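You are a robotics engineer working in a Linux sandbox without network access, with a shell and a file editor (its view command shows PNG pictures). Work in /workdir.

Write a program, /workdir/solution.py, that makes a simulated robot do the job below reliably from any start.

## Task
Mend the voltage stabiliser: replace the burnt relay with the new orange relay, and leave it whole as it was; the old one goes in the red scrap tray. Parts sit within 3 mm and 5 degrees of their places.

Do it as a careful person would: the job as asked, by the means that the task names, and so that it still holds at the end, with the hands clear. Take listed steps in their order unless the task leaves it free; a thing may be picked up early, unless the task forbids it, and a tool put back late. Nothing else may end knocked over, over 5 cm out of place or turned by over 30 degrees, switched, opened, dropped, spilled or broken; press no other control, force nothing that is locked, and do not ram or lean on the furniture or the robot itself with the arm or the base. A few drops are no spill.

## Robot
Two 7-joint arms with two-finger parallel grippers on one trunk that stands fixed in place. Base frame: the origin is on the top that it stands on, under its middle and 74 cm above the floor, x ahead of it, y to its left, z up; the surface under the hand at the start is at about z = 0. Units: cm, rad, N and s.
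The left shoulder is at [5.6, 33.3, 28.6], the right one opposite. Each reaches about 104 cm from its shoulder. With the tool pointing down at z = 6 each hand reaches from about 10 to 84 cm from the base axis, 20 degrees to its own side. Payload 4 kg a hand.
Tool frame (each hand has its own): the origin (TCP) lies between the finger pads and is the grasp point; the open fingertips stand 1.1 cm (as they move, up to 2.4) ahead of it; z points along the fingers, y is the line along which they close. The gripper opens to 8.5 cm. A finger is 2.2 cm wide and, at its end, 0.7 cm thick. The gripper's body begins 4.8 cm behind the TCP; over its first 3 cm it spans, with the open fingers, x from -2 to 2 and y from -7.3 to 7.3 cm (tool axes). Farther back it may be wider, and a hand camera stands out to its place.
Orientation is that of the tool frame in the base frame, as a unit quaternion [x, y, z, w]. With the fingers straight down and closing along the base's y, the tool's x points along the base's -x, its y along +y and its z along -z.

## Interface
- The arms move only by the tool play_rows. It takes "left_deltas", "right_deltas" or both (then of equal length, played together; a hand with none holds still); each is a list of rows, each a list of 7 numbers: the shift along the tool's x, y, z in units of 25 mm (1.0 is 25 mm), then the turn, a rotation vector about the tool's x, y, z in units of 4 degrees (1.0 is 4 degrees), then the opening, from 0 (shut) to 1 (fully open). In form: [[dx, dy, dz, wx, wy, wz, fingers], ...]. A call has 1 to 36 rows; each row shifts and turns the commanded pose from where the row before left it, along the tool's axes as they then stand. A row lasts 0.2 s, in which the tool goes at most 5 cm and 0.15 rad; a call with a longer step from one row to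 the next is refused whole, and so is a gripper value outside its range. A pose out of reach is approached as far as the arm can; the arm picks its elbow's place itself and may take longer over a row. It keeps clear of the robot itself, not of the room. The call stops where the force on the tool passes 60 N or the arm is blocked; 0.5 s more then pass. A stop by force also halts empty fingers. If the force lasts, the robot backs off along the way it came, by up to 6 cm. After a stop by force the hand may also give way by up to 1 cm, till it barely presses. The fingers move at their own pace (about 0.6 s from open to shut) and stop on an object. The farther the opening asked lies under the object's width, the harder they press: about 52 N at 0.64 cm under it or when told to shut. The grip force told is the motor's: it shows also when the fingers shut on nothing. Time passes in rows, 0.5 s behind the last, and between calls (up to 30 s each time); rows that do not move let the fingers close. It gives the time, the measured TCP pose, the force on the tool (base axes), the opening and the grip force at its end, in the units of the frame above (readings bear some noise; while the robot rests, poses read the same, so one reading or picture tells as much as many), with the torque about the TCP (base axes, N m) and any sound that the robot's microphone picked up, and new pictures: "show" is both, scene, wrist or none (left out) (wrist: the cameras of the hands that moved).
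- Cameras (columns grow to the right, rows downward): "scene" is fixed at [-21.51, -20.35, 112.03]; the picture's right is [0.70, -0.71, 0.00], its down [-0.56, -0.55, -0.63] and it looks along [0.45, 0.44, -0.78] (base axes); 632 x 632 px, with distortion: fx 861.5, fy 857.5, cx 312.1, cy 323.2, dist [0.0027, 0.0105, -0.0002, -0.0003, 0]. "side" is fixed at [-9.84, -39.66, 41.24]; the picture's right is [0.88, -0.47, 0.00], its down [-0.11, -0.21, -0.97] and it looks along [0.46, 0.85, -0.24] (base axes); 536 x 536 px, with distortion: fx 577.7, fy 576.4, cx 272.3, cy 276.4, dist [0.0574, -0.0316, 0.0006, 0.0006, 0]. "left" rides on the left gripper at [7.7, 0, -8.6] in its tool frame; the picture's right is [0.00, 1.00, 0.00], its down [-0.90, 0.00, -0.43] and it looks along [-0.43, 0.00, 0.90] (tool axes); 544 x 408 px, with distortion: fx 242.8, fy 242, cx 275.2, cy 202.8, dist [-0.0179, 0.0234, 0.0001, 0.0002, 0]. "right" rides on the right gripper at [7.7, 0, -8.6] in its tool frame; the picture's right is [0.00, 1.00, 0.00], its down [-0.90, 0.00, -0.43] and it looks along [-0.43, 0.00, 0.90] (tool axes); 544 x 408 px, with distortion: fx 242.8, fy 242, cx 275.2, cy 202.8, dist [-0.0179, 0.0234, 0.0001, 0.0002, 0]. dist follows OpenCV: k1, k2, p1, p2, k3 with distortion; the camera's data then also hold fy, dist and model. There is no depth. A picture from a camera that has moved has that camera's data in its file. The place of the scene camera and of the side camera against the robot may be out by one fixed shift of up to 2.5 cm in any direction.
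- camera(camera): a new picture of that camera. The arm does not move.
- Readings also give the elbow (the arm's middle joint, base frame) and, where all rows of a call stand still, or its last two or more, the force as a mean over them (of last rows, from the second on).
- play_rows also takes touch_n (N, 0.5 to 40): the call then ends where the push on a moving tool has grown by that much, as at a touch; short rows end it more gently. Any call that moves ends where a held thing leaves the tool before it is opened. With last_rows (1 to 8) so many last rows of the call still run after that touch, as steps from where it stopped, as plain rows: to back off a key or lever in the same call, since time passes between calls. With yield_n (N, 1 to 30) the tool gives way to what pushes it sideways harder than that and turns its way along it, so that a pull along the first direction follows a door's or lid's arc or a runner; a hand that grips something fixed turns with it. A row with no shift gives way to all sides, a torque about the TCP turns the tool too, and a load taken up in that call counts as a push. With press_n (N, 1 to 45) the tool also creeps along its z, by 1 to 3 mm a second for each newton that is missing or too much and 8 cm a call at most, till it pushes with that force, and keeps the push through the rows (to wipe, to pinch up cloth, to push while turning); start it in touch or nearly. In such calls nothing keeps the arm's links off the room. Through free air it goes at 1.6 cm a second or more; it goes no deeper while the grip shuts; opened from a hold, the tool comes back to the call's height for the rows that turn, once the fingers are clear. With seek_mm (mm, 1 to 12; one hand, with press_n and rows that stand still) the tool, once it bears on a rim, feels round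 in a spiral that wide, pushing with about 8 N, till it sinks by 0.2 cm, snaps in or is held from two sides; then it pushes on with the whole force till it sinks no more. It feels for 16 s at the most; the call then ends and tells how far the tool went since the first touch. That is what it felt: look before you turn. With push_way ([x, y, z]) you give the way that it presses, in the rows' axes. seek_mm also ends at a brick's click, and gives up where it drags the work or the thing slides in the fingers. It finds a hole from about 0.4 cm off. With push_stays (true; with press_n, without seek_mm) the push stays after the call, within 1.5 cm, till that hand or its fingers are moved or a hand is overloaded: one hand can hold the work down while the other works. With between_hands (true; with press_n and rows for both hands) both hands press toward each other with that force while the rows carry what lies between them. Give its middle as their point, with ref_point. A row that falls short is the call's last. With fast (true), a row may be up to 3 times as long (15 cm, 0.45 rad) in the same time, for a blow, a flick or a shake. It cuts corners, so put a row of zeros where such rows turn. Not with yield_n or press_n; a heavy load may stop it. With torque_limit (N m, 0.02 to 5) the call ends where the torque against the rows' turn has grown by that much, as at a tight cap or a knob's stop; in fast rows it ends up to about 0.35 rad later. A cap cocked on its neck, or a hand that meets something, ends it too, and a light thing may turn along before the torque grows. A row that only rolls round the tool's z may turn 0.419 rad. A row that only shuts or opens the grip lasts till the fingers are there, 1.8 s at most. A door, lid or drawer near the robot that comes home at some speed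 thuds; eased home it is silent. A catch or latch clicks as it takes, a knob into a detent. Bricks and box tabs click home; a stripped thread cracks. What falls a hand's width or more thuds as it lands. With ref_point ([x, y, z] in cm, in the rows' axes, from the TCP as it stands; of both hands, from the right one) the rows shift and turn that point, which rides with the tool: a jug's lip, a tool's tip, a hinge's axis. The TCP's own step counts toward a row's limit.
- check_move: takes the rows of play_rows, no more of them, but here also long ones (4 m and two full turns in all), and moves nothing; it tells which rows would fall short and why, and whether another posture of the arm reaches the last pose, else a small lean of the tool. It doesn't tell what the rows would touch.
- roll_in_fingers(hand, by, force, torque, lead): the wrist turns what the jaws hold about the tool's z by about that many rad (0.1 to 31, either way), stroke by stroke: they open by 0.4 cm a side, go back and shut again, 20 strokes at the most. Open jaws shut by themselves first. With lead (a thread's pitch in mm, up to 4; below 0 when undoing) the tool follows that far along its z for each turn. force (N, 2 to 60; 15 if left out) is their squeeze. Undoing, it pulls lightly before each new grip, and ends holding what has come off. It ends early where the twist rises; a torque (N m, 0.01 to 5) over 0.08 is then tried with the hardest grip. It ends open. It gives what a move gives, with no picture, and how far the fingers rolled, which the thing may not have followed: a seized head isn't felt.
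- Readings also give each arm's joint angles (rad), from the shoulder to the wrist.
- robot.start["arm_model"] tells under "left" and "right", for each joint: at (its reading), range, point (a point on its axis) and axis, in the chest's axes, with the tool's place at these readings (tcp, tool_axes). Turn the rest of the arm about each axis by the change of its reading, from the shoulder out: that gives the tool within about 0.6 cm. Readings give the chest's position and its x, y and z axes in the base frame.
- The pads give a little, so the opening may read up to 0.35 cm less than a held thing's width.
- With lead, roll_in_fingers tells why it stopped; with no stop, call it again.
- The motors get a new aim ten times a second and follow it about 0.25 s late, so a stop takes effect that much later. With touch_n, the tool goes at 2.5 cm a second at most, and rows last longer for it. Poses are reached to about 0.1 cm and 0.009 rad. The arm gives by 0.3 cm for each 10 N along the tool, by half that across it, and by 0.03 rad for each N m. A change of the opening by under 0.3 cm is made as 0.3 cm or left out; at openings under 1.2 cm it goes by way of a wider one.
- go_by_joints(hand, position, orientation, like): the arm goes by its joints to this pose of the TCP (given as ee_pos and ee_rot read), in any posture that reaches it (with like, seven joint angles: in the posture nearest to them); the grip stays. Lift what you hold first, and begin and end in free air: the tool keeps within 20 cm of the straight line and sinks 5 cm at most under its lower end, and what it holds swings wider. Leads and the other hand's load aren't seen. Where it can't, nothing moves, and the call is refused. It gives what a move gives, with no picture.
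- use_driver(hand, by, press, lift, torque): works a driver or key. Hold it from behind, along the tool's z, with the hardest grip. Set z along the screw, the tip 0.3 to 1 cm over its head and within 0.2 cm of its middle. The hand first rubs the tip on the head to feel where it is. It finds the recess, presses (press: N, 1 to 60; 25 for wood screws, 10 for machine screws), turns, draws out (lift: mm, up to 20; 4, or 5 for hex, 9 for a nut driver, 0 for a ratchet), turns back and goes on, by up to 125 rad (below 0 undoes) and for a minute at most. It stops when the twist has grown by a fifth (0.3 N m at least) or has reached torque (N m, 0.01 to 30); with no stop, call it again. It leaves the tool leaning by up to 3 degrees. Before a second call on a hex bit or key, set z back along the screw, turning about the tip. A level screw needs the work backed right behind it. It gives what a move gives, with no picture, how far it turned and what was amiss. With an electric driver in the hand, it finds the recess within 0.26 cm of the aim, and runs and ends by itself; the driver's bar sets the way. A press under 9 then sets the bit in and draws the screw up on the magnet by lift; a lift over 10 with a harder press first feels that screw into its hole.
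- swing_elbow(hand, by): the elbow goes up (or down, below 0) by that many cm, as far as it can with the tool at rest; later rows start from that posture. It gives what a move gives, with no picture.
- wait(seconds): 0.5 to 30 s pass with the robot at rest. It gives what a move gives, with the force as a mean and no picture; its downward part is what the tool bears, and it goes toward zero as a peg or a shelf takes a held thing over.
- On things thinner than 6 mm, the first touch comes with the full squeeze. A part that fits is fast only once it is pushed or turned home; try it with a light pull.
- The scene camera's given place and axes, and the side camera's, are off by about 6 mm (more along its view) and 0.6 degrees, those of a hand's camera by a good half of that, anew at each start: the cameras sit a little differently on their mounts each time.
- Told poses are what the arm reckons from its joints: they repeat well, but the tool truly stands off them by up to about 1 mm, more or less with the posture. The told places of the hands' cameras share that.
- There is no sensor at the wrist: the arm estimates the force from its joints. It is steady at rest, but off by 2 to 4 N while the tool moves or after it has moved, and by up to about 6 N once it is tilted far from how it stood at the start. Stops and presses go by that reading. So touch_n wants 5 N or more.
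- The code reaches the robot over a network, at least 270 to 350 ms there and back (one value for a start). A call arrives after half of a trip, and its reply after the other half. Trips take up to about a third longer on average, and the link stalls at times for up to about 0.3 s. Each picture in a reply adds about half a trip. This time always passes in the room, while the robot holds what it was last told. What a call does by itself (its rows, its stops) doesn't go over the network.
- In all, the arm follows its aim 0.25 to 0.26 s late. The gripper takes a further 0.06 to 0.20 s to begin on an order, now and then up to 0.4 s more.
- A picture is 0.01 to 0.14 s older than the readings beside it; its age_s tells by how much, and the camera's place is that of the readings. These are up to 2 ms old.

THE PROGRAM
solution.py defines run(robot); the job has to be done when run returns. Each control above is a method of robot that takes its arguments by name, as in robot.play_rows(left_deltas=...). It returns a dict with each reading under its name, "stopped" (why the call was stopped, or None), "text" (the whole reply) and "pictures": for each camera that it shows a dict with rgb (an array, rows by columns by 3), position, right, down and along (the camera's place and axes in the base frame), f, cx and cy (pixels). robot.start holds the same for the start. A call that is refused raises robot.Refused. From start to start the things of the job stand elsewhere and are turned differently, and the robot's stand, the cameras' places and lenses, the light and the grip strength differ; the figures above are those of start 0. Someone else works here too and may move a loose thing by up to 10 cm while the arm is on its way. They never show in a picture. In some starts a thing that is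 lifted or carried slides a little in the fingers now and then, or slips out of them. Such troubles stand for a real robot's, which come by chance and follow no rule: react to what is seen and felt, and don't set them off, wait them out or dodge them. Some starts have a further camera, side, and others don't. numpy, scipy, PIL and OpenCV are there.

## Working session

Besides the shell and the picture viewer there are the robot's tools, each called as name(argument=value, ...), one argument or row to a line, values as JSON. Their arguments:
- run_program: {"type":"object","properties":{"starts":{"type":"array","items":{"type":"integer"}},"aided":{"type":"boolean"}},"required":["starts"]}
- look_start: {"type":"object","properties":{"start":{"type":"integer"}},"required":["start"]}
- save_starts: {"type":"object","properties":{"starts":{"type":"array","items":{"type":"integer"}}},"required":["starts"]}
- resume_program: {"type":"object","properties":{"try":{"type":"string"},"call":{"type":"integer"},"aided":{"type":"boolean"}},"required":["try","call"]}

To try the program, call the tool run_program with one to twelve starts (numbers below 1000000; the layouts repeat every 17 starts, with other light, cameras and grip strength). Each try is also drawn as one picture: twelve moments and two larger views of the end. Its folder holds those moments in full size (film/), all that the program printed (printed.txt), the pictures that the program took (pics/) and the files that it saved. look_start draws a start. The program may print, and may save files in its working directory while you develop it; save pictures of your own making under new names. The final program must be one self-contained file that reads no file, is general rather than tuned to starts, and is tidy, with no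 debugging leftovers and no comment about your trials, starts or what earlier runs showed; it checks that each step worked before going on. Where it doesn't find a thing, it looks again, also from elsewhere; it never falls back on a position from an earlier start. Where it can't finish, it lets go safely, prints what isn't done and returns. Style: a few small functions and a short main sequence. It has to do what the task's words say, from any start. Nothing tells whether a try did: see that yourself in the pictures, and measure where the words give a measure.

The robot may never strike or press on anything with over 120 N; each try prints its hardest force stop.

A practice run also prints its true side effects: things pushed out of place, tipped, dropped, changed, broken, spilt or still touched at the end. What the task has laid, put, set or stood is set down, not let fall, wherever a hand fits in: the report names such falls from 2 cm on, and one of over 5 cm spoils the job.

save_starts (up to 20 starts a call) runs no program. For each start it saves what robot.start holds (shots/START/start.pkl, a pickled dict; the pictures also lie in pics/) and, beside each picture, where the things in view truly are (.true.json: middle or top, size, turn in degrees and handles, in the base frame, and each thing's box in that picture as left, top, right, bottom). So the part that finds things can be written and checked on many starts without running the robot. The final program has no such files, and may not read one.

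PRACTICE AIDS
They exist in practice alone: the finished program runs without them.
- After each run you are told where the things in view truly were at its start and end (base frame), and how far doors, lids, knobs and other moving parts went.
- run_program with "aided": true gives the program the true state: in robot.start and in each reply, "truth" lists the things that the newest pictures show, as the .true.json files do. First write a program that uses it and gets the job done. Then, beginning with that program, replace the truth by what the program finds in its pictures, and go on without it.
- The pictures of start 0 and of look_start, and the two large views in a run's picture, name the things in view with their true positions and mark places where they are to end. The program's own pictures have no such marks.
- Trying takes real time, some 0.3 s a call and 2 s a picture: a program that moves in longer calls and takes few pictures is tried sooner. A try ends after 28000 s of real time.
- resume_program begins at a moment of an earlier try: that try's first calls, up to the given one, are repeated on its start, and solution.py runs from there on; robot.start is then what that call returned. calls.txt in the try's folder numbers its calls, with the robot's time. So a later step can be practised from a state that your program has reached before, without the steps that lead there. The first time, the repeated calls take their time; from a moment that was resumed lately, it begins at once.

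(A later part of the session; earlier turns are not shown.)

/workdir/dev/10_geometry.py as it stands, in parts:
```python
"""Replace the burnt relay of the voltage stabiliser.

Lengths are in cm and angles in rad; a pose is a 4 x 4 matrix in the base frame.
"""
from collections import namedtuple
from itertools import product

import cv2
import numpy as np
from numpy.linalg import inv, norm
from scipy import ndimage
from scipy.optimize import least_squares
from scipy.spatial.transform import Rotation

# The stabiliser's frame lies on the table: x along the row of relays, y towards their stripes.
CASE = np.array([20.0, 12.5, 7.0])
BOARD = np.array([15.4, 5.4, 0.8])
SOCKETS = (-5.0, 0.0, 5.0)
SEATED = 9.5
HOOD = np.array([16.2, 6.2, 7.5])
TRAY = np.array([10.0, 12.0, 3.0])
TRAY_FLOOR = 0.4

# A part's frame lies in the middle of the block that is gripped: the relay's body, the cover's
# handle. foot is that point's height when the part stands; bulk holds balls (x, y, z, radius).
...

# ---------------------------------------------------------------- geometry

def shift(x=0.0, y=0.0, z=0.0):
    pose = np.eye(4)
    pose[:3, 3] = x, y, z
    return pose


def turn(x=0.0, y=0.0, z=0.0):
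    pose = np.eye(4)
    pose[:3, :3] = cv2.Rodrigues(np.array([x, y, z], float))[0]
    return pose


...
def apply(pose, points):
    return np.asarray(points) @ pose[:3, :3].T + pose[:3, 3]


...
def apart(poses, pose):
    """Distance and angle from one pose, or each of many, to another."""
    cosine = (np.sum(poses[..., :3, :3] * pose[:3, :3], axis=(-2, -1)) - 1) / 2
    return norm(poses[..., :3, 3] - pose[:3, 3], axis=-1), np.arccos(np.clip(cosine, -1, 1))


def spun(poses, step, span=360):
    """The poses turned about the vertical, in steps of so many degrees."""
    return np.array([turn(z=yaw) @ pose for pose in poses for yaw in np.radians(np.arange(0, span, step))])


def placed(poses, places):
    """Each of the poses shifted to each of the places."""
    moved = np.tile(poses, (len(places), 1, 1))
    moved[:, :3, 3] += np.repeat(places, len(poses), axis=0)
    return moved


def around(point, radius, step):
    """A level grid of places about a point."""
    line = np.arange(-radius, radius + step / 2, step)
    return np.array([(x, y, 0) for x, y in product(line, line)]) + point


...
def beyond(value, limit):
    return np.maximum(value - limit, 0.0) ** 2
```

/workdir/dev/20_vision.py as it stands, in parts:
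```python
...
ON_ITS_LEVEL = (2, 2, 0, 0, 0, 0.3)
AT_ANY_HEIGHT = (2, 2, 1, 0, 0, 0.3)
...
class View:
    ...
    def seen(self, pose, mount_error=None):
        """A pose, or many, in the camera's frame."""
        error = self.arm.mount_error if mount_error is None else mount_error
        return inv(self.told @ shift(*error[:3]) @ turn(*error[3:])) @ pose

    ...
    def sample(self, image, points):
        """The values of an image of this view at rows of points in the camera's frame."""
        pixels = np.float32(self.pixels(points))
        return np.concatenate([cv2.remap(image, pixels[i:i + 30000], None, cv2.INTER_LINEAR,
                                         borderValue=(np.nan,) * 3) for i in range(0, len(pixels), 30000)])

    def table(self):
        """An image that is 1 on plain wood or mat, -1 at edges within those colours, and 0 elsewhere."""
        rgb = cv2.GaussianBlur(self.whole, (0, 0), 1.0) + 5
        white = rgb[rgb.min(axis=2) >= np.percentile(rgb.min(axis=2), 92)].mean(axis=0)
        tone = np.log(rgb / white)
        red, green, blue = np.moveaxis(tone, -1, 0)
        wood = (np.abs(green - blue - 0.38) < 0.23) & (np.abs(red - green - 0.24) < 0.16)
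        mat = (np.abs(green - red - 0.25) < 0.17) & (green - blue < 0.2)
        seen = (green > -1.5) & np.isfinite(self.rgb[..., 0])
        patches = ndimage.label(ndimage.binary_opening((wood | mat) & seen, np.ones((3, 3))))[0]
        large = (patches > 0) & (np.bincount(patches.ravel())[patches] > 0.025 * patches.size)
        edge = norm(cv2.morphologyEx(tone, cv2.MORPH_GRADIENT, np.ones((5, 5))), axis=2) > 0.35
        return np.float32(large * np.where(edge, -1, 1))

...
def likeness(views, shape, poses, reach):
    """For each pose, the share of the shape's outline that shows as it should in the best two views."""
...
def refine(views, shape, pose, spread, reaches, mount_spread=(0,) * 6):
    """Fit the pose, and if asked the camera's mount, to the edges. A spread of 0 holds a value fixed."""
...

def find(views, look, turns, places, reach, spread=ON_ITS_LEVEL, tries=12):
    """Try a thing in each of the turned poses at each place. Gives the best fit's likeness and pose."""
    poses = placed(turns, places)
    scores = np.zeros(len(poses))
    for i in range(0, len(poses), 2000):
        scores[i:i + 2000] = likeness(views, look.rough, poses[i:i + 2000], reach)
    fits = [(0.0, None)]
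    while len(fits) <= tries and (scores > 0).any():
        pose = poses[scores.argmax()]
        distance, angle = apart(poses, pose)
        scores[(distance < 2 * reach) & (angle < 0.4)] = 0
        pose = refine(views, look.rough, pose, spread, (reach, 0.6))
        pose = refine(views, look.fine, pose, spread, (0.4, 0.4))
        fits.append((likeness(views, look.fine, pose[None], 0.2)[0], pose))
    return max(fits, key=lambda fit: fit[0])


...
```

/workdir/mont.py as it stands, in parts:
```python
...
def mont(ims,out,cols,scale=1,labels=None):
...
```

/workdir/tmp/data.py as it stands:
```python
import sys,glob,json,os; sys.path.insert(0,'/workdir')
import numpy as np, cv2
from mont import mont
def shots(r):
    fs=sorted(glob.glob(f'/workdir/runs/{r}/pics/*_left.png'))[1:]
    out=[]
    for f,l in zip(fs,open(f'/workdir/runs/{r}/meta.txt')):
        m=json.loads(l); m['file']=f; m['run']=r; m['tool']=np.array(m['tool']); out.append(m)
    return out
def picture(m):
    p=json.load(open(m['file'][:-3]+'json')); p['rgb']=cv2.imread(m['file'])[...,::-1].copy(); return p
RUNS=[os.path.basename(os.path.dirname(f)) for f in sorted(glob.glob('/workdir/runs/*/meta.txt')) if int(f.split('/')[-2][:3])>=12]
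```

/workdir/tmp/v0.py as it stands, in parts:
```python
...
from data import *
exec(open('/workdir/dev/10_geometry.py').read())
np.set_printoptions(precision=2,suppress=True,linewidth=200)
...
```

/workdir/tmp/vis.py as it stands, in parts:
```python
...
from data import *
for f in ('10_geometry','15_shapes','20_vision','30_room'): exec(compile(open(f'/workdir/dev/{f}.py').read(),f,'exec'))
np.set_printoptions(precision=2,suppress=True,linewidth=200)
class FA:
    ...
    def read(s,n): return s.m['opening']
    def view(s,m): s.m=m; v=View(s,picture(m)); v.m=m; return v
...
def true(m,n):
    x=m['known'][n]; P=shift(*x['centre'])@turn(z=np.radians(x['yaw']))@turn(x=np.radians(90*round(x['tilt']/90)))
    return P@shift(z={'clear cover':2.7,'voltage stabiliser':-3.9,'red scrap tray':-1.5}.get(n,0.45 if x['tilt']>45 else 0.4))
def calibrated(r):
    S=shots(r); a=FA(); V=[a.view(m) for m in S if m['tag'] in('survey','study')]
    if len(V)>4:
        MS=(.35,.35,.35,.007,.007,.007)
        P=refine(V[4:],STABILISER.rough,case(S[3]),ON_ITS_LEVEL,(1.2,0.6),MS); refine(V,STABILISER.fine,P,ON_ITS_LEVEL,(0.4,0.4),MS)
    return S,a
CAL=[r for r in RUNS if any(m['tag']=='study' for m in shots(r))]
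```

```bash
cd /workdir && cat tmp/v5.py; echo ------; cat tmp/v7.py; echo ------; cat tmp/v6.py; echo -----; cat tmp/mock.py; ls runs; ls runs/016_start30 runs/016_start30/pics; cat runs/016_start30/log.txt
```

```text
from vis import *
ims=[]
for r in RUNS[:-1]:
    S=shots(r); a=FA(); V=[a.view(m) for m in S[:4]]; m=S[3]; t=time.time(); out=r[9:]
    room=map_room(V); im=cv2.applyColorMap(np.uint8(room.heights*9),cv2.COLORMAP_JET); im[room.bare]=255; ims.append(cv2.resize(im[::-1,:30:-1],None,fx=2,fy=2,interpolation=0))
    low=lambda h,k: CELLS[::k,::k][((ndimage.distance_transform_edt(~room.bare)<h)&((h<9)|(room.heights>2)))[::k,::k]]
    for name,sh,turns,h,k,reach in(('voltage stabiliser',STABILISER,spun([np.eye(4)],10),12,2,1.2),('red scrap tray',SCRAP_TRAY,spun([np.eye(4)],15,180),12,2,1.2),('orange relay',ORANGE_RELAY,spun([shift(z=1.2)@turn(x=np.pi/2)],45),5,1,0.8)):
        T=true(m,name) if name[0]!='v' else case(m); pl=coloured(V,sh,turns[0],low(h,k)); s,P=find(V,sh,turns,pl,reach)
        s2,Q=find(V,sh,turns,pl[norm(pl[:,:2]-T[:2,3],axis=1)>5],reach)
        if name[0]=='v': room.mark(P,CASE+1,7)
        out+=f' | {s:.2f} {P[:2,3]-T[:2,3]} {np.degrees(wrap((heading(P[:,0])-heading(T[:,0])))):.0f} decoy {s2:.2f}'+(f' {None if Q is None else Q[:2,3].round()} {len(pl)}' if name[0]=='o' else '')
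    print(out,round(time.time()-t),flush=True)
sheet(ims,6,RUNS[:-1])
------
from vis import *
ims=[]
for r in CAL:
    S,a=calibrated(r)
    for i,m in enumerate(S):
        if m['tag']=='carry new relay' and not (r=='014_start19' and i==16):
            v=a.view(m); v.rgb=v.whole; T=true(m,'orange relay')
            s,P=find([v],ORANGE_RELAY,(shift(0.1,0.1,0.6)@T)[None],np.outer(np.arange(-2,0.5,0.25),[0,0,1]),0.5,(0.2,0.2,1,0.08,0.08,0.03),3)
            e=err(P,T); Y=turn(z=yaw_and_lean(m['tool'])[0])[:3,:3]; print(r[9:],'lean %.1f up %d like %.2f'%(yaw_and_lean(m['tool'])[1],T[2,2],s),e[:3]@Y,e[3:]@Y,m['known']['orange relay']['tilt']); ims.append(draw(v,[(ORANGE_RELAY.fine,P)],2,220))
sheet(ims[:21],7,scale=0.8)
------
from vis import *
def table_mask(view):
    rgb=cv2.GaussianBlur(view.rgb,(0,0),1.0)
    pale=rgb.min(axis=2); white=rgb[pale>np.nanpercentile(pale,90)].mean(axis=0)
    tone=np.log((rgb+5)/white); r,g,b=np.moveaxis(tone,-1,0)
    wood=(g-b>0.15)&(g-b<0.6)&(r-g>0.08)&(r-g<0.4)
    mat=(g-r>0.08)&(g-r<0.45)&(g-b<0.2)
    edge=norm(cv2.morphologyEx(np.nan_to_num(tone,nan=-9),cv2.MORPH_GRADIENT,np.ones((3,3))),axis=2)>0.2
    return ndimage.binary_opening((wood|mat)&(g>-1.5),np.ones((5,5))),edge
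if __name__=='__main__':
  ims=[]
  for r in RUNS[3:18:5]+[RUNS[16]]:
    S=shots(r); a=FA()
    for m in S[:4]:
        v=a.view(m); t,e=table_mask(v); im=np.uint8(v.whole[...,::-1]); im[t&~e]=im[t&~e]*0.5+(127,0,127); im[t&e]=(0,255,255); ims.append(im)
  sheet(ims,4,scale=0.7)
-----
import sys,pickle,json,time; sys.path.insert(0,'/workdir')
from solution import *
import solution
solution.log=print
class R:
    Refused=KeyError
    start=pickle.load(open('/workdir/shots/5/start.pkl','rb'))
    def check_move(s,**k): print(len(list(k.values())[0])); return {}
arms=[Arm(R(),s) for s in('left','right')]; arm=arms[0]
K=json.loads(open('/workdir/runs/011_start5/meta.txt').readlines()[-1])['known']
KNOWN.update({k:v for k,v in K.items() if len(v.get('size',[]))==3})
t=time.time()
room=make_room(arms,None); goals,pen=room.spots(COVER,shift(z=COVER.foot)); print(len(goals))
choose_grip(arm,room,COVER,true('clear cover'),goals,pen); print(time.time()-t)
room=make_room(arms,'orange relay'); goals,pen=room.spots(NEW,shift(z=NEW.foot)); print(len(goals))
at=true('orange relay'); print(at)
for tool,w,c in grips(NEW,at):
    ends=goals@inv(at)@tool; cs=pen+goal_costs(arm,room,tool,ends); i=cs.argmin()
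    if cs[i]<400: print(arm.polar(tool)[3:],'strain',arm.strain(tool[None]),'cost',arm.cost(room,tool[None]),'| end',ends[i][:3,3],arm.polar(ends[i])[3:],arm.strain(ends[i][None]),cs[i].round(1))
002_start0
003_start0
005_start0
006_start102
006_start119
006_start136
006_start17
006_start34
006_start51
006_start68
006_start85
007_start102
008_start102
009_start102
010_start5
011_start5
012_start0
012_start5
013_start0
014_start17
014_start18
014_start19
014_start20
014_start21
014_start23
014_start24
014_start25
015_start26
015_start27
015_start28
015_start29
015_start30
015_start31
015_start32
015_start33
016_start30
runs/016_start30:
calls.txt
film
film.png
log.txt
meta.txt
pics
printed.txt
solution.py

runs/016_start30/pics:
000_left.json
000_left.png
000_right.json
000_right.png
000_scene.json
000_scene.png
000_side.json
000_side.png
005_left.json
005_left.png
007_left.json
007_left.png
010_left.json
010_left.png
012_left.json
012_left.png
015_left.json
015_left.png
018_left.json
018_left.png
021_left.json
021_left.png
024_left.json
024_left.png
029_left.json
029_left.png
033_left.json
033_left.png
041_left.json
041_left.png
048_left.json
048_left.png
052_left.json
052_left.png
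056_left.json
056_left.png
064_left.json
064_left.png
072_left.json
072_left.png
076_left.json
076_left.png
079_left.json
079_left.png
087_left.json
087_left.png
094_left.json
094_left.png
097_left.json
097_left.png
101_left.json
101_left.png
108_left.json
108_left.png
115_left.json
115_left.png
119_left.json
119_left.png
122_left.json
122_left.png
129_left.json
129_left.png
138_left.json
138_left.png
142_left.json
142_left.png
146_left.json
146_left.png
152_left.json
152_left.png
161_left.json
161_left.png
moved none
grip new relay False 48.7 2.8 [12.94 -1.98  2.89  0.05 -0.44] [ 10.67 -11.82   2.89] [45.08 -1.47  2.89  1.73 -0.44]
grip new relay True 53.2 2.8 [12.94 -1.98  2.89 -3.09  0.44] [34.6   8.35  2.89] [37.77 -0.71  2.89 -1.91  0.44]
down None [1.679, 0.688, -0.377, 2.464, 0.417, 0.508, 2.639]
grip 2.79 44.3 [-1.0, 2.4, 0.1]
pull None None [-1.8, 4.4, -1.5] [0. 0. 0.]
   moved orange relay [34.5, 8.4, 7.4] -60.0 90
slid [-0.05  0.02 -0.18] 0.3
set True [ 0.06 -0.01 -0.1 ] [0.457, 0.771, 0.051, 1.892, -0.534, 0.826, 2.641] [32.59, 20.51, 58.7]
   moved orange relay [34.5, 8.3, 1.2] -60.0 90
grip new relay True 4.1 2.8 [37.25 -0.75  2.81 -1.87 -0.7 ] [35.2   6.61  3.66] [39.36 -0.74  3.66  1.78  0.87]
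down None [1.801, 0.951, 0.731, 2.147, 0.288, 0.38, 1.065]
grip 2.79 44.3 [0.7, 2.1, 0.9]
pull None None [1.5, 2.7, 0.1] [0. 0. 0.]
   moved orange relay [12.1, -12.0, 8.2] -90.0 0
slid [-0.04 -0.02 -0.11] 0.2
set True [-0.05  0.02  0.  ] [0.782, 1.094, -0.323, 1.459, -0.457, 1.176, 2.433] [32.91, 7.2, 48.11]
   moved orange relay [12.1, -12.0, 2.2] -90.0 0
grip cover True 3.7 1.4 [23.54 -0.27 15.22 -0.99 -0.17] [12.   13.7   8.17] [20.23 -1.27  8.17 -0.3  -0.17]
down None [0.585, 0.168, 0.166, 2.293, 0.147, 0.808, 0.73]
grip 1.41 44.5 [0.3, 0.3, 1.2]
pull None pop [0.1, 1.3, 0.5] [0. 0. 0.]
   moved clear cover [12.1, 13.9, 9.8] -90.0 0
slid [ 0.09 -0.14 -0.03] 0.1
set True [ 0.05 -0.04  0.02] [1.161, 0.365, -0.206, 2.424, 0.213, 0.546, 0.019] [12.4, 19.59, 68.01]
   moved clear cover [12.1, 14.0, 3.8] -90.0 0
grip burnt relay True 6.1 2.4 [23.54 -0.27 11.2  -0.99 -0.17] [23.59 45.    4.65] [21.27  0.6   4.65 -0.6  -0.17]
down None [0.499, 0.274, 0.084, 2.353, 0.175, 0.644, 0.693]
grip 2.4 44.6 [-1.4, 1.3, 0.7]
pull None pop [-0.4, 1.9, 0.1] [0. 0. 0.]
   moved burnt relay [23.4, 45.1, 8.5] 180.0 0
slid [ 0.09 -0.05  0.04] 0.3
set True [ 0.01 -0.01  0.08] [-0.175, 0.497, 0.403, 2.461, -0.25, 0.382, 0.785] [25.91, 37.1, 65.49]
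   moved burnt relay [23.3, 45.1, 2.6] 180.0 0
grip new relay True 6.0 2.4 [45.43 -1.44  4.33 -0.13  0.  ] [28.6  27.   11.18] [23.38 -0.26 11.18  2.15  0.  ]
down None [1.379, 0.702, -0.08, 1.822, 0.087, 0.618, 0.065]
grip 2.4 44.9 [-1.1, 0.1, 0.2]
pull None None [-2.1, 0.4, -0.9] [0. 0. 0.]
   moved orange relay [28.7, 27.1, 15.0] 108.0 0
slid [-0.08  0.1  -0.03] 0.2
push touch the force on the tool changed  None [] [-0.1   0.    0.88] [0.1, 1.8, -1.0]
push press None snap [] [-0.07  0.04 -0.01] [-7.0, 5.4, 44.9]
push still None None [] [-0.07  0.04 -0.01] [-7.0, 5.5, 44.9]
   moved orange relay [28.6, 27.0, 9.1] 108.0 0
grip cover True 3.6 1.4 [20.26 -1.27  8.22 -0.31 -0.17] [28.69 26.72 15.17] [23.54 -0.27 15.17 -0.99 -0.17]
down None [1.419, 0.347, 0.12, 2.436, 0.009, 0.531, 0.258]
grip 1.41 45.4 [-0.1, 0.5, 0.1]
pull None None [-0.2, 3.2, 1.2] [0. 0. 0.]
   moved clear cover [28.7, 27.0, 16.7] -72.0 0
slid [ 0.05 -0.07  0.03] 0.2
push touch  the force on the tool changed None [] [-0.   -0.05  0.19] [-1.3, 2.0, 1.3]
push press None snap [] [-0.06 -0.03  0.06] [-8.9, 5.3, 42.3]
push still None None [] [-0.06 -0.03  0.06] [-8.9, 5.2, 42.4]
   moved clear cover [28.6, 27.0, 10.8] -72.0 0
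```

View /workdir/start0/pics/000_scene.png

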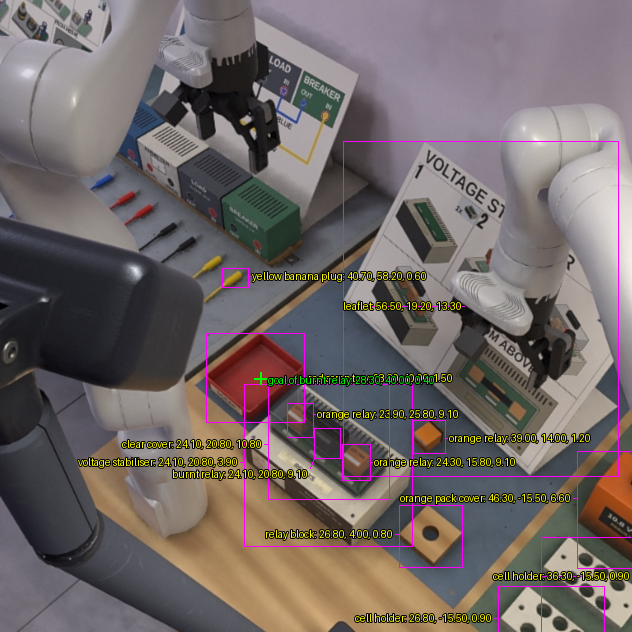

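```bash
cd /workdir && cat mont.py; python -c "
import sys; sys.path.insert(0,'tmp')
from data import *
S=shots('016_start30'); mont([m['file'] for m in S],'/workdir/tmp/m.png',6,0.5,[m['tag'] for m in S])
"; head -30 runs/016_start30/calls.txt | cut -c1-200; tail -3 runs/016_start30/calls.txt | cut -c1-200
```

```text
from PIL import Image, ImageDraw
def mont(ims,out,cols,scale=1,labels=None):
    ims=[Image.open(i) if isinstance(i,str) else (i if isinstance(i,Image.Image) else Image.fromarray(i)) for i in ims]
    w=int(max(i.width for i in ims)*scale);h=int(max(i.height for i in ims)*scale)
    rows=(len(ims)+cols-1)//cols
    M=Image.new('RGB',(w*cols,h*rows))
    for k,i in enumerate(ims):
        j=i.convert('RGB').resize((int(i.width*scale),int(i.height*scale)),Image.LANCZOS)
        if labels: ImageDraw.Draw(j).text((3,3),str(labels[k]),fill=(255,255,0))
        M.paste(j,((k%cols)*w,(k//cols)*h))
    M.save(out)
1 5.1 s play_rows
2 11.2 s play_rows
3 11.6 s camera
4 14.7 s play_rows
5 15.1 s camera
6 18.2 s play_rows
7 18.5 s camera
8 21.6 s play_rows
9 22.0 s camera
10 28.5 s play_rows
11 28.8 s camera
12 35.2 s play_rows
13 35.5 s camera
14 40.3 s play_rows
15 40.6 s camera
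16 48.2 s play_rows
17 48.5 s camera
18 50.4 s check_move
19 50.9 s check_move
20 55.5 s play_rows
21 55.8 s camera
22 57.4 s play_rows
23 60.7 s play_rows
24 61.1 s camera
25 62.8 s play_rows
26 65.8 s play_rows
27 67.1 s play_rows
28 67.6 s check_move
29 74.6 s play_rows
30 74.9 s camera
128 269.4 s play_rows
129 271.2 s play_rows
130 271.6 s camera
```

View /workdir/tmp/m.png

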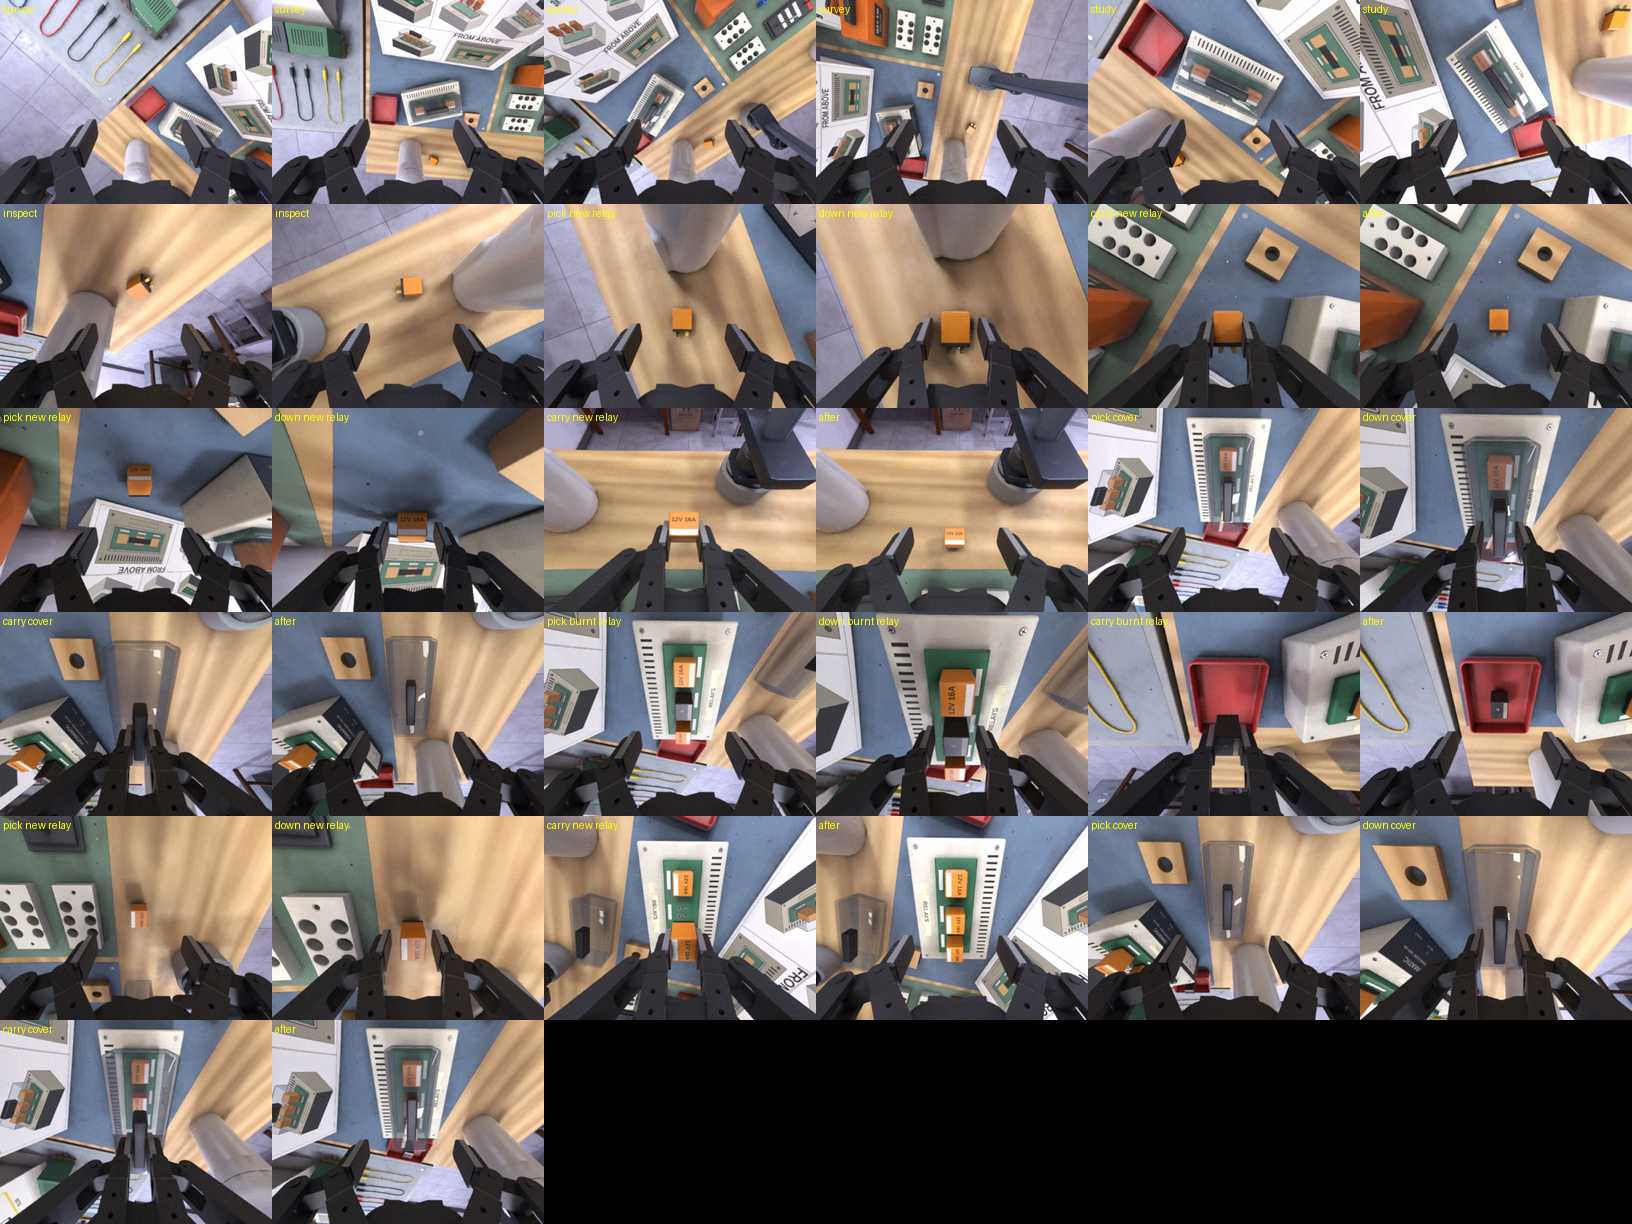

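```bash
cd /workdir && cat dev/x_push.py
```

```text
def run(robot):
    import pickle
    if 'arm_model' not in robot.start: robot.start['arm_model']=pickle.load(open('/workdir/shots/0/start.pkl','rb'))['arm_model']
    arm=Arm(robot,'left')
    arm.fingers(7.0)
    y,l=yaw_and_lean(arm.pose())
    print(arm.follow([tool_pose((24.1,20.8,14),y,0),tool_pose((24.1,20.8,8.6),y,0)],0.5,touch_n=8),arm.pose()[:3,3])
    arm.rise(0.5); arm.fingers(0); print(arm.read('opening'),arm.read('ft_force'))
    for i in range(9):
        st=arm.rise(0.35,0.2); print(st and st[:60],arm.pose()[2,3],arm.read('ft_force'),arm.read('opening'))
        if st: break
```

resume_program(
  try="012_start0",
  call=29,
  aided=true,
)

```text
start 0: the program ran to its end; ended at 70 s after 9 calls; force stops 0; side effects: stab burnt is still touched; picture: runs/017_start0/film.png
truly, at the start (base frame, cm): voltage stabiliser middle [24.1, 20.8, 3.9], turned -88.0 degrees; orange relay middle [23.9, 25.8, 9.1], turned 92.0 degrees; orange relay middle [24.3, 15.8, 9.1], turned 92.0 degrees; orange relay middle [39.0, 14.0, 1.2], turned -97.0 degrees; clear cover middle [24.1, 20.8, 10.8], turned -88.0 degrees; burnt relay middle [24.1, 20.8, 9.1], turned 92.0 degrees; red scrap tray top [28.3, 40.0, 0.4], turned 90.0 degrees; relay block middle [26.8, 4.0, 0.8], turned -90.0 degrees; leaflet middle [56.5, 19.2, 13.3], turned -98.0 degrees; orange pack cover middle [46.3, -15.5, 6.6], turned -90.0 degrees; cell holder middle [36.3, -15.5, 0.9], turned -90.0 degrees; cell holder middle [26.8, -15.5, 0.9], turned -90.0 degrees; red scrap tray middle [28.3, 40.0, 1.5], turned -90.0 degrees; blue spacer middle [37.3, -27.5, 1.5], turned 90.0 degrees; black thumb nut middle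 [43.3, -27.5, 0.8], turned 90.0 degrees; yellow banana plug middle [40.7, 58.2, 0.6], turned 90.0 degrees
truly, at the end (base frame, cm): voltage stabiliser middle [23.9, 20.9, 3.9], turned -88.0 degrees; orange relay middle [23.7, 25.9, 9.1], turned 92.0 degrees; orange relay middle [24.0, 15.9, 9.1], turned 92.0 degrees; orange relay middle [39.0, 14.0, 1.2], turned -97.0 degrees; clear cover middle [9.9, 15.9, 3.8], turned -90.0 degrees; burnt relay middle [23.9, 20.9, 9.1], turned 92.0 degrees; red scrap tray top [28.3, 40.0, 0.4], turned 90.0 degrees; relay block middle [26.8, 4.0, 0.8], turned -90.0 degrees; red scrap tray middle [28.3, 40.0, 1.5], turned -90.0 degrees; leaflet middle [56.5, 19.2, 13.3], turned -98.0 degrees; teal cell middle [31.6, -45.8, 3.8], turned -60.0 degrees; teal cell middle [27.0, -45.8, 3.8], turned 160.0 degrees; teal cell middle [31.6, -50.0, 3.8], turned 80.0 degrees; teal cell middle [27.0, -50.0, 3.8], turned 90.0 degrees; teal cell middle [31.6, -54.2, 3.8], turned 10.0 degrees; cell holder middle [26.8, -15.5, 0.9], turned -90.0 degrees
None [24.1  20.78  8.59]
5.49 [0.1, -0.6, 4.9]
None 9.11 [2.9, -2.5, -12.2] 5.49
None 9.14 [1.5, -4.4, -23.6] 5.49
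None 9.29 [1.0, -0.2, -35.1] 5.49
None 9.58 [1.3, 0.4, -36.1] 5.49
stopped in row 2 (left hand): the held thing left the tool;  10.85 [1.2, 0.2, 0.9] 4.47
```

```bash
cd /workdir && mkdir -p old && cp -r dev old/dev1 && cp tmp/vis.py old/vis1.py && rm dev/15_shapes.py dev/50_aided.py dev/x_push.py && python - <<'EOF'
import re
g=open('dev/10_geometry.py').read()
head='''"""Replace the burnt relay of the voltage stabiliser.

Lengths are in cm and angles in rad; a pose is a 4 x 4 matrix in the base frame.
"""
from dataclasses import dataclass, replace
from itertools import product

import cv2
import numpy as np
from numpy.linalg import inv, norm
from scipy import ndimage
from scipy.optimize import least_squares
from scipy.spatial.transform import Rotation


class Trouble(Exception):
    """A step did not work out."""


class Lost(Trouble):
    """A thing is not where it was last seen."""


'''
g=head+g[g.index('# ---------------------------------------------------------------- geometry'):]
open('dev/10_geometry.py','w').write(g)
EOF
cat > dev/15_things.py <<'EOF'
# ---------------------------------------------------------------- the things

# Weights on red, green and blue that are higher on a thing than around it.
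ORANGE, RED, GREEN = (1.0, -0.8, -0.6), (0.5, -1.5, 0.5), (-1.0, 0.6, -0.2)
PALE, WHITE, DARK, BLACK = (-0.3, 0.5, 0.6), (-1.0, 0.8, 0.6), (0.0, -0.5, -0.6), (-0.4, -0.4, -0.3)
TOP, SIDES = [(0, 0, 1)], [(1, 0, 0), (-1, 0, 0), (0, 1, 0), (0, -1, 0)]
POINT, ALONG, FRONT, SIDE, COLOUR = range(5)


def box(centre, size, colour, spacing, faces=None):
    """Samples along the edges of a box, for its silhouette or for the outlines of single faces.

    A sample holds its point, the way along the edge, the normals of the faces that meet there, and
    the colour.
    """
    samples, axes = [], np.vstack([np.eye(3), -np.eye(3)])
    for front, out in product(axes if faces is None else np.array(faces), axes):
        along = np.cross(front, out)
        length = np.abs(along) @ size
        count = round(length / spacing)
        for i in range(count):
            point = centre + (front + out) * size / 2 + along * length * ((i + 0.5) / count - 0.5)
            samples.append([point, along, front, out * (faces is None), colour])
    return np.array(samples)


@dataclass(eq=False)
class Thing:
    name: str
    rough: np.ndarray  # the outline that it is sought by
    fine: np.ndarray  # the outline that it is fitted by
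    strength: float  # the least strength of its colour
    grid: int  # cm between the places of a search
    degrees: int  # between the turns of a search
    rests: list  # its poses at rest on the table, the upright one first
    blocks: list  # boxes (centre, size) that enclose it
    grip: tuple = ()  # the size of the block that is gripped; a part's frame lies in its middle
    balls: tuple = ()  # balls (x, y, z, radius) that enclose it


# The stabiliser's frame lies on the table: x along the row of relays, y towards their stripes.
CASE, BOARD = ((0, 0, 3.5), (19.85, 12.35, 7.0)), ((0, 0, 7.4), (15.4, 5.4, 0.8))
SOCKETS = np.array([(x, 0, 9.5) for x in (-5, 0, 5)])
COVER_SEAT = shift(z=13.5)
SHELL, HANDLE = ((0, 0, 0.2), (2.8, 2.4, 2.95)), ((0, 0, 0.25), (6.75, 1.3, 1.4))
WALLS, TRAY_FLOOR = ((0, 0, 1.5), (9.8, 11.8, 2.8)), 0.4

STABILISER = Thing(
    "stabiliser",
    rough=np.vstack([box(*CASE, PALE, 2.0, TOP), box(*BOARD, GREEN, 2.0),
                     *(box(socket + SHELL[0], SHELL[1], ORANGE, 0.8) for socket in SOCKETS)]),
    fine=np.vstack([box(*CASE, PALE, 0.6, TOP), box(*BOARD, GREEN, 0.6),
                    *(box((0.8 * vent, -4.8, 7), (0.3, 1.4, 0), DARK, 0.58, TOP) for vent in range(-10, 11))]),
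    strength=-1.0, grid=2, degrees=10, rests=[shift()], blocks=[CASE, (SOCKETS[1], (12.8, 2.4, 3.4))])
TRAY = Thing(
    "scrap tray", rough=box(*WALLS, RED, 2.0), fine=box(*WALLS, RED, 0.8),
    strength=-0.2, grid=2, degrees=15, rests=[shift()], blocks=[WALLS])
NEW = Thing(
    "new relay", rough=box(*SHELL, ORANGE, 1.0),
    fine=np.vstack([box(*SHELL, ORANGE, 0.4), box((0, 0, -1.5), (2.8, 2.4, 0.4), DARK, 0.4, SIDES),
                    box((0, 0.8, 1.7), (2.5, 0.55, 0), WHITE, 0.4, TOP)]),
    strength=0.3, grid=1, degrees=45,
    rests=[shift(z=2.6), *(shift(z=1.2) @ turn(x=way * np.pi / 2) for way in (1, -1)),
           *(shift(z=1.4) @ turn(y=way * np.pi / 2) for way in (1, -1)), shift(z=1.7) @ turn(x=np.pi)],
    blocks=[((0, 0, -0.45), (2.8, 2.4, 4.3))], grip=(2.8, 2.4, 3.4), balls=((0, 0, -0.4, 2.3),))
BURNT = replace(NEW, name="burnt relay", strength=-0.85,
                rough=box((0, 0, 0), NEW.grip, BLACK, 1.0), fine=box((0, 0, 0), NEW.grip, BLACK, 0.4))
COVER = Thing(
    "cover", rough=box(*HANDLE, DARK, 0.8), fine=box(*HANDLE, DARK, 0.4), strength=-0.8, grid=1, degrees=20,
    rests=[shift(z=6.5)], blocks=[((0, 0, -2.75), (16.2, 6.2, 7.5))], grip=(7.0, 1.4, 2.0),
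    balls=tuple((x, 0, -3.5, 4.0) for x in (-5.5, 0, 5.5)))


EOF
python - <<'EOF'
v=open('/workdir/dev/20_vision.py').read()
i=v.index('def find(')
v=v[:i]+'''def find(views, thing, turns, places, tries, spread=ON_ITS_LEVEL):
    """Try a thing in each of the turned poses at each place. Gives (likeness, pose) of the best fits."""
    poses, reach = placed(turns, places), 0.4 + 0.4 * thing.grid
    scores = np.zeros(len(poses))
    for i in range(0, len(poses), 2000):
        scores[i:i + 2000] = likeness(views, thing.rough, poses[i:i + 2000], reach)
    fits = []
    while len(fits) < tries and (scores > 0).any():
        pose = poses[scores.argmax()]
        distance, angle = apart(poses, pose)
        scores[(distance < 2 * reach) & (angle < 0.4)] = 0
        pose = refine(views, thing.rough, pose, spread, (reach, 0.6))
        pose = refine(views, thing.fine, pose, spread, (0.4, 0.4))
        fits.append((likeness(views, thing.fine, pose[None], 0.2)[0], pose))
    return fits


def best(fits):
    return max(fits, key=lambda fit: fit[0], default=(0.0, None))


def coloured(views, thing, rest, places):
    """Those places at which some view has the colour of a thing that rests there."""
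    middles = places + apply(rest, thing.rough[:, POINT].mean(axis=0))
    return places[np.any([view.strength(middles, thing.rough[0, COLOUR]) > thing.strength for view in views], 0)]


'''
v=v.replace('''    def table(self):''','''    def strength(self, points, colour):
        """How strongly a colour shows at points in the base frame."""
        rgb = self.sample(self.rgb, apply(self.seen(np.eye(4)), points[:, None]))[:, 0]
        return rgb @ colour / (rgb.mean(axis=1) + 25)

    def table(self):''')
open('/workdir/dev/20_vision.py','w').write(v)
EOF
cat > dev/30_room.py <<'EOF'
# ---------------------------------------------------------------- free space

CELLS = np.stack(np.meshgrid(np.arange(-20.0, 80), np.arange(-80.0, 81), 0.0, indexing="ij"), axis=-1)[:, :, 0]
LEVELS = np.arange(28.0)


class Room:
    """For each 1 cm cell: how high things may stand there, and whether it is bare table."""

    def __init__(self, heights, bare, blocks):
        self.heights = np.minimum(heights, 3.5 * ndimage.distance_transform_edt(heights > 0))
        self.bare = bare.copy()
        for pose, size in blocks:
            inside = footprint(pose, size, 0.5)
            self.heights[inside] = np.maximum(self.heights[inside], pose[2, 3] + np.abs(pose[2, :3]) @ size / 2)
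            self.bare[inside] = False
        self.distances = ndimage.distance_transform_edt(np.arange(50) + 0.5 > self.heights[..., None])

    def crowding(self, poses, balls):
        """A cost for each pose at which the balls come near something that stands on the table."""
        index = np.moveaxis(ball_places(poses, balls) - CELLS[0, 0], -1, 0)
        gaps = ndimage.map_coordinates(self.distances, index, order=1, mode="nearest") - balls[:, 3]
        return 2 * beyond(2.5, gaps).sum(axis=1)

    def spots(self, part, rest):
        """Poses on bare table for a part that rests as the pose rest does, with a cost for tight ones."""
        space = ndimage.distance_transform_edt(self.bare)
        poses = placed(spun([rest], 15), CELLS[::2, ::2][space[::2, ::2] > 3])
        balls = np.array(part.balls)
        index = np.moveaxis(ball_places(poses, balls) - CELLS[0, 0], -1, 0)[:2]
        spare = (ndimage.map_coordinates(space, index, order=1) - balls[:, 3]).min(axis=1)
        return poses[spare > 0.5], 0.3 * beyond(3.0, spare[spare > 0.5])


def ball_places(poses, balls):
    return np.einsum("nij,kj->nki", poses[:, :3, :3], balls[:, :3]) + poses[:, None, :3, 3]


def footprint(pose, size, margin):
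    """The cells under a box about pose that rests on one of its faces."""
    local = apply(inv(pose), CELLS + (0, 0, pose[2, 3]))
    return (np.abs(local) <= np.divide(size, 2) + margin).all(axis=-1)


def map_table(views):
    """Heights and bare cells of the table: space is free along each line of sight that ends on it."""
    voxels = CELLS.reshape(-1, 1, 3) + LEVELS[:, None] * (0, 0, 1)
    votes = np.nan_to_num([view.sample(view.table(), apply(view.seen(np.eye(4)), voxels)) for view in views])
    heights = np.where((np.abs(votes) > 0.5).any(axis=0), LEVELS, LEVELS[-1]).min(axis=1).reshape(CELLS.shape[:2])
    patches = ndimage.label(heights == 0)[0]
    table = patches == np.bincount(patches[patches > 0], minlength=2).argmax()
    return heights, table & (votes[..., 0].sum(axis=0) > 0.5).reshape(table.shape)


EOF
sed -i "s/'15_shapes'/'15_things'/" tmp/vis.py
cat > tmp/v8.py <<'EOF'
from vis import *
# all-rest discrimination on the two inspect views
for r in CAL:
    S,a=calibrated(r); M=[m for m in S if m['tag']=='inspect']
    if len(M)<2: continue
    V=[a.view(m) for m in M[:2]]; T=true(M[1],'orange relay'); t=time.time(); out=r[9:]
    for sp in (ON_ITS_LEVEL,AT_ANY_HEIGHT):
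        R=[best(find(V,NEW,spun([rest],45),around((T[0,3]+0.4,T[1,3]-0.7,0),2,1),8,sp)) for rest in NEW.rests]
        s,P=best(R); out+=f' | {np.array([x[0] for x in R])} {P[:3,3]-T[:3,3]} {np.degrees(np.arccos(np.clip(P[:3,2]@T[:3,2],-1,1))):.0f}'
    print(out,round(time.time()-t),flush=True)
EOF
cd tmp && python v8.py; python - <<'EOF'
import glob,json
for s in range(17):
    d={}
    for f in glob.glob(f'/workdir/shots/{s}/**/*.true.json',recursive=True):
        j=json.load(open(f)); j=j if isinstance(j,list) else j.get('things',j)
        for x in j:
            if x['name'] in('voltage stabiliser','burnt relay','clear cover') and 'yaw' in x: d[x['name'][:5]]=x['yaw']
    print(s,d,end='; ')
EOF
```

```text
30 | [0.39 0.75 0.75 0.74 0.74 0.46] [-0.07  0.06  0.  ] 1 | [0.43 0.75 0.75 0.75 0.75 0.46] [-0.08  0.07 -0.04] 1 2
0 {'volta': -88.0, 'clear': -88.0, 'burnt': 92.0}; 1 {'volta': -84.0, 'clear': -84.0, 'burnt': 96.0}; 2 {'volta': -96.0, 'clear': -96.0, 'burnt': 84.0}; 3 {'volta': -93.0, 'clear': -93.0, 'burnt': 87.0}; 4 {'volta': -94.0, 'clear': -94.0, 'burnt': 86.0}; 5 {'volta': -86.0, 'clear': -86.0, 'burnt': 94.0}; 6 {'volta': -92.0, 'clear': -92.0, 'burnt': 88.0}; 7 {'volta': -79.0, 'clear': -79.0, 'burnt': 101.0}; 8 {'volta': -96.0, 'clear': -96.0, 'burnt': 84.0}; 9 {'volta': -57.0, 'clear': -57.0, 'burnt': 123.0}; 10 {'volta': -94.0, 'clear': -94.0, 'burnt': 86.0}; 11 {'volta': -98.0, 'clear': -98.0, 'burnt': 82.0}; 12 {'volta': -65.0, 'clear': -65.0, 'burnt': 115.0}; 13 {'volta': -72.0, 'clear': -72.0, 'burnt': 108.0}; 14 {'volta': -92.0, 'clear': -92.0, 'burnt': 88.0}; 15 {'volta': -83.0, 'clear': -83.0, 'burnt': 97.0}; 16 {'volta': -85.0, 'clear': -85.0, 'burnt': 95.0}; 
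```

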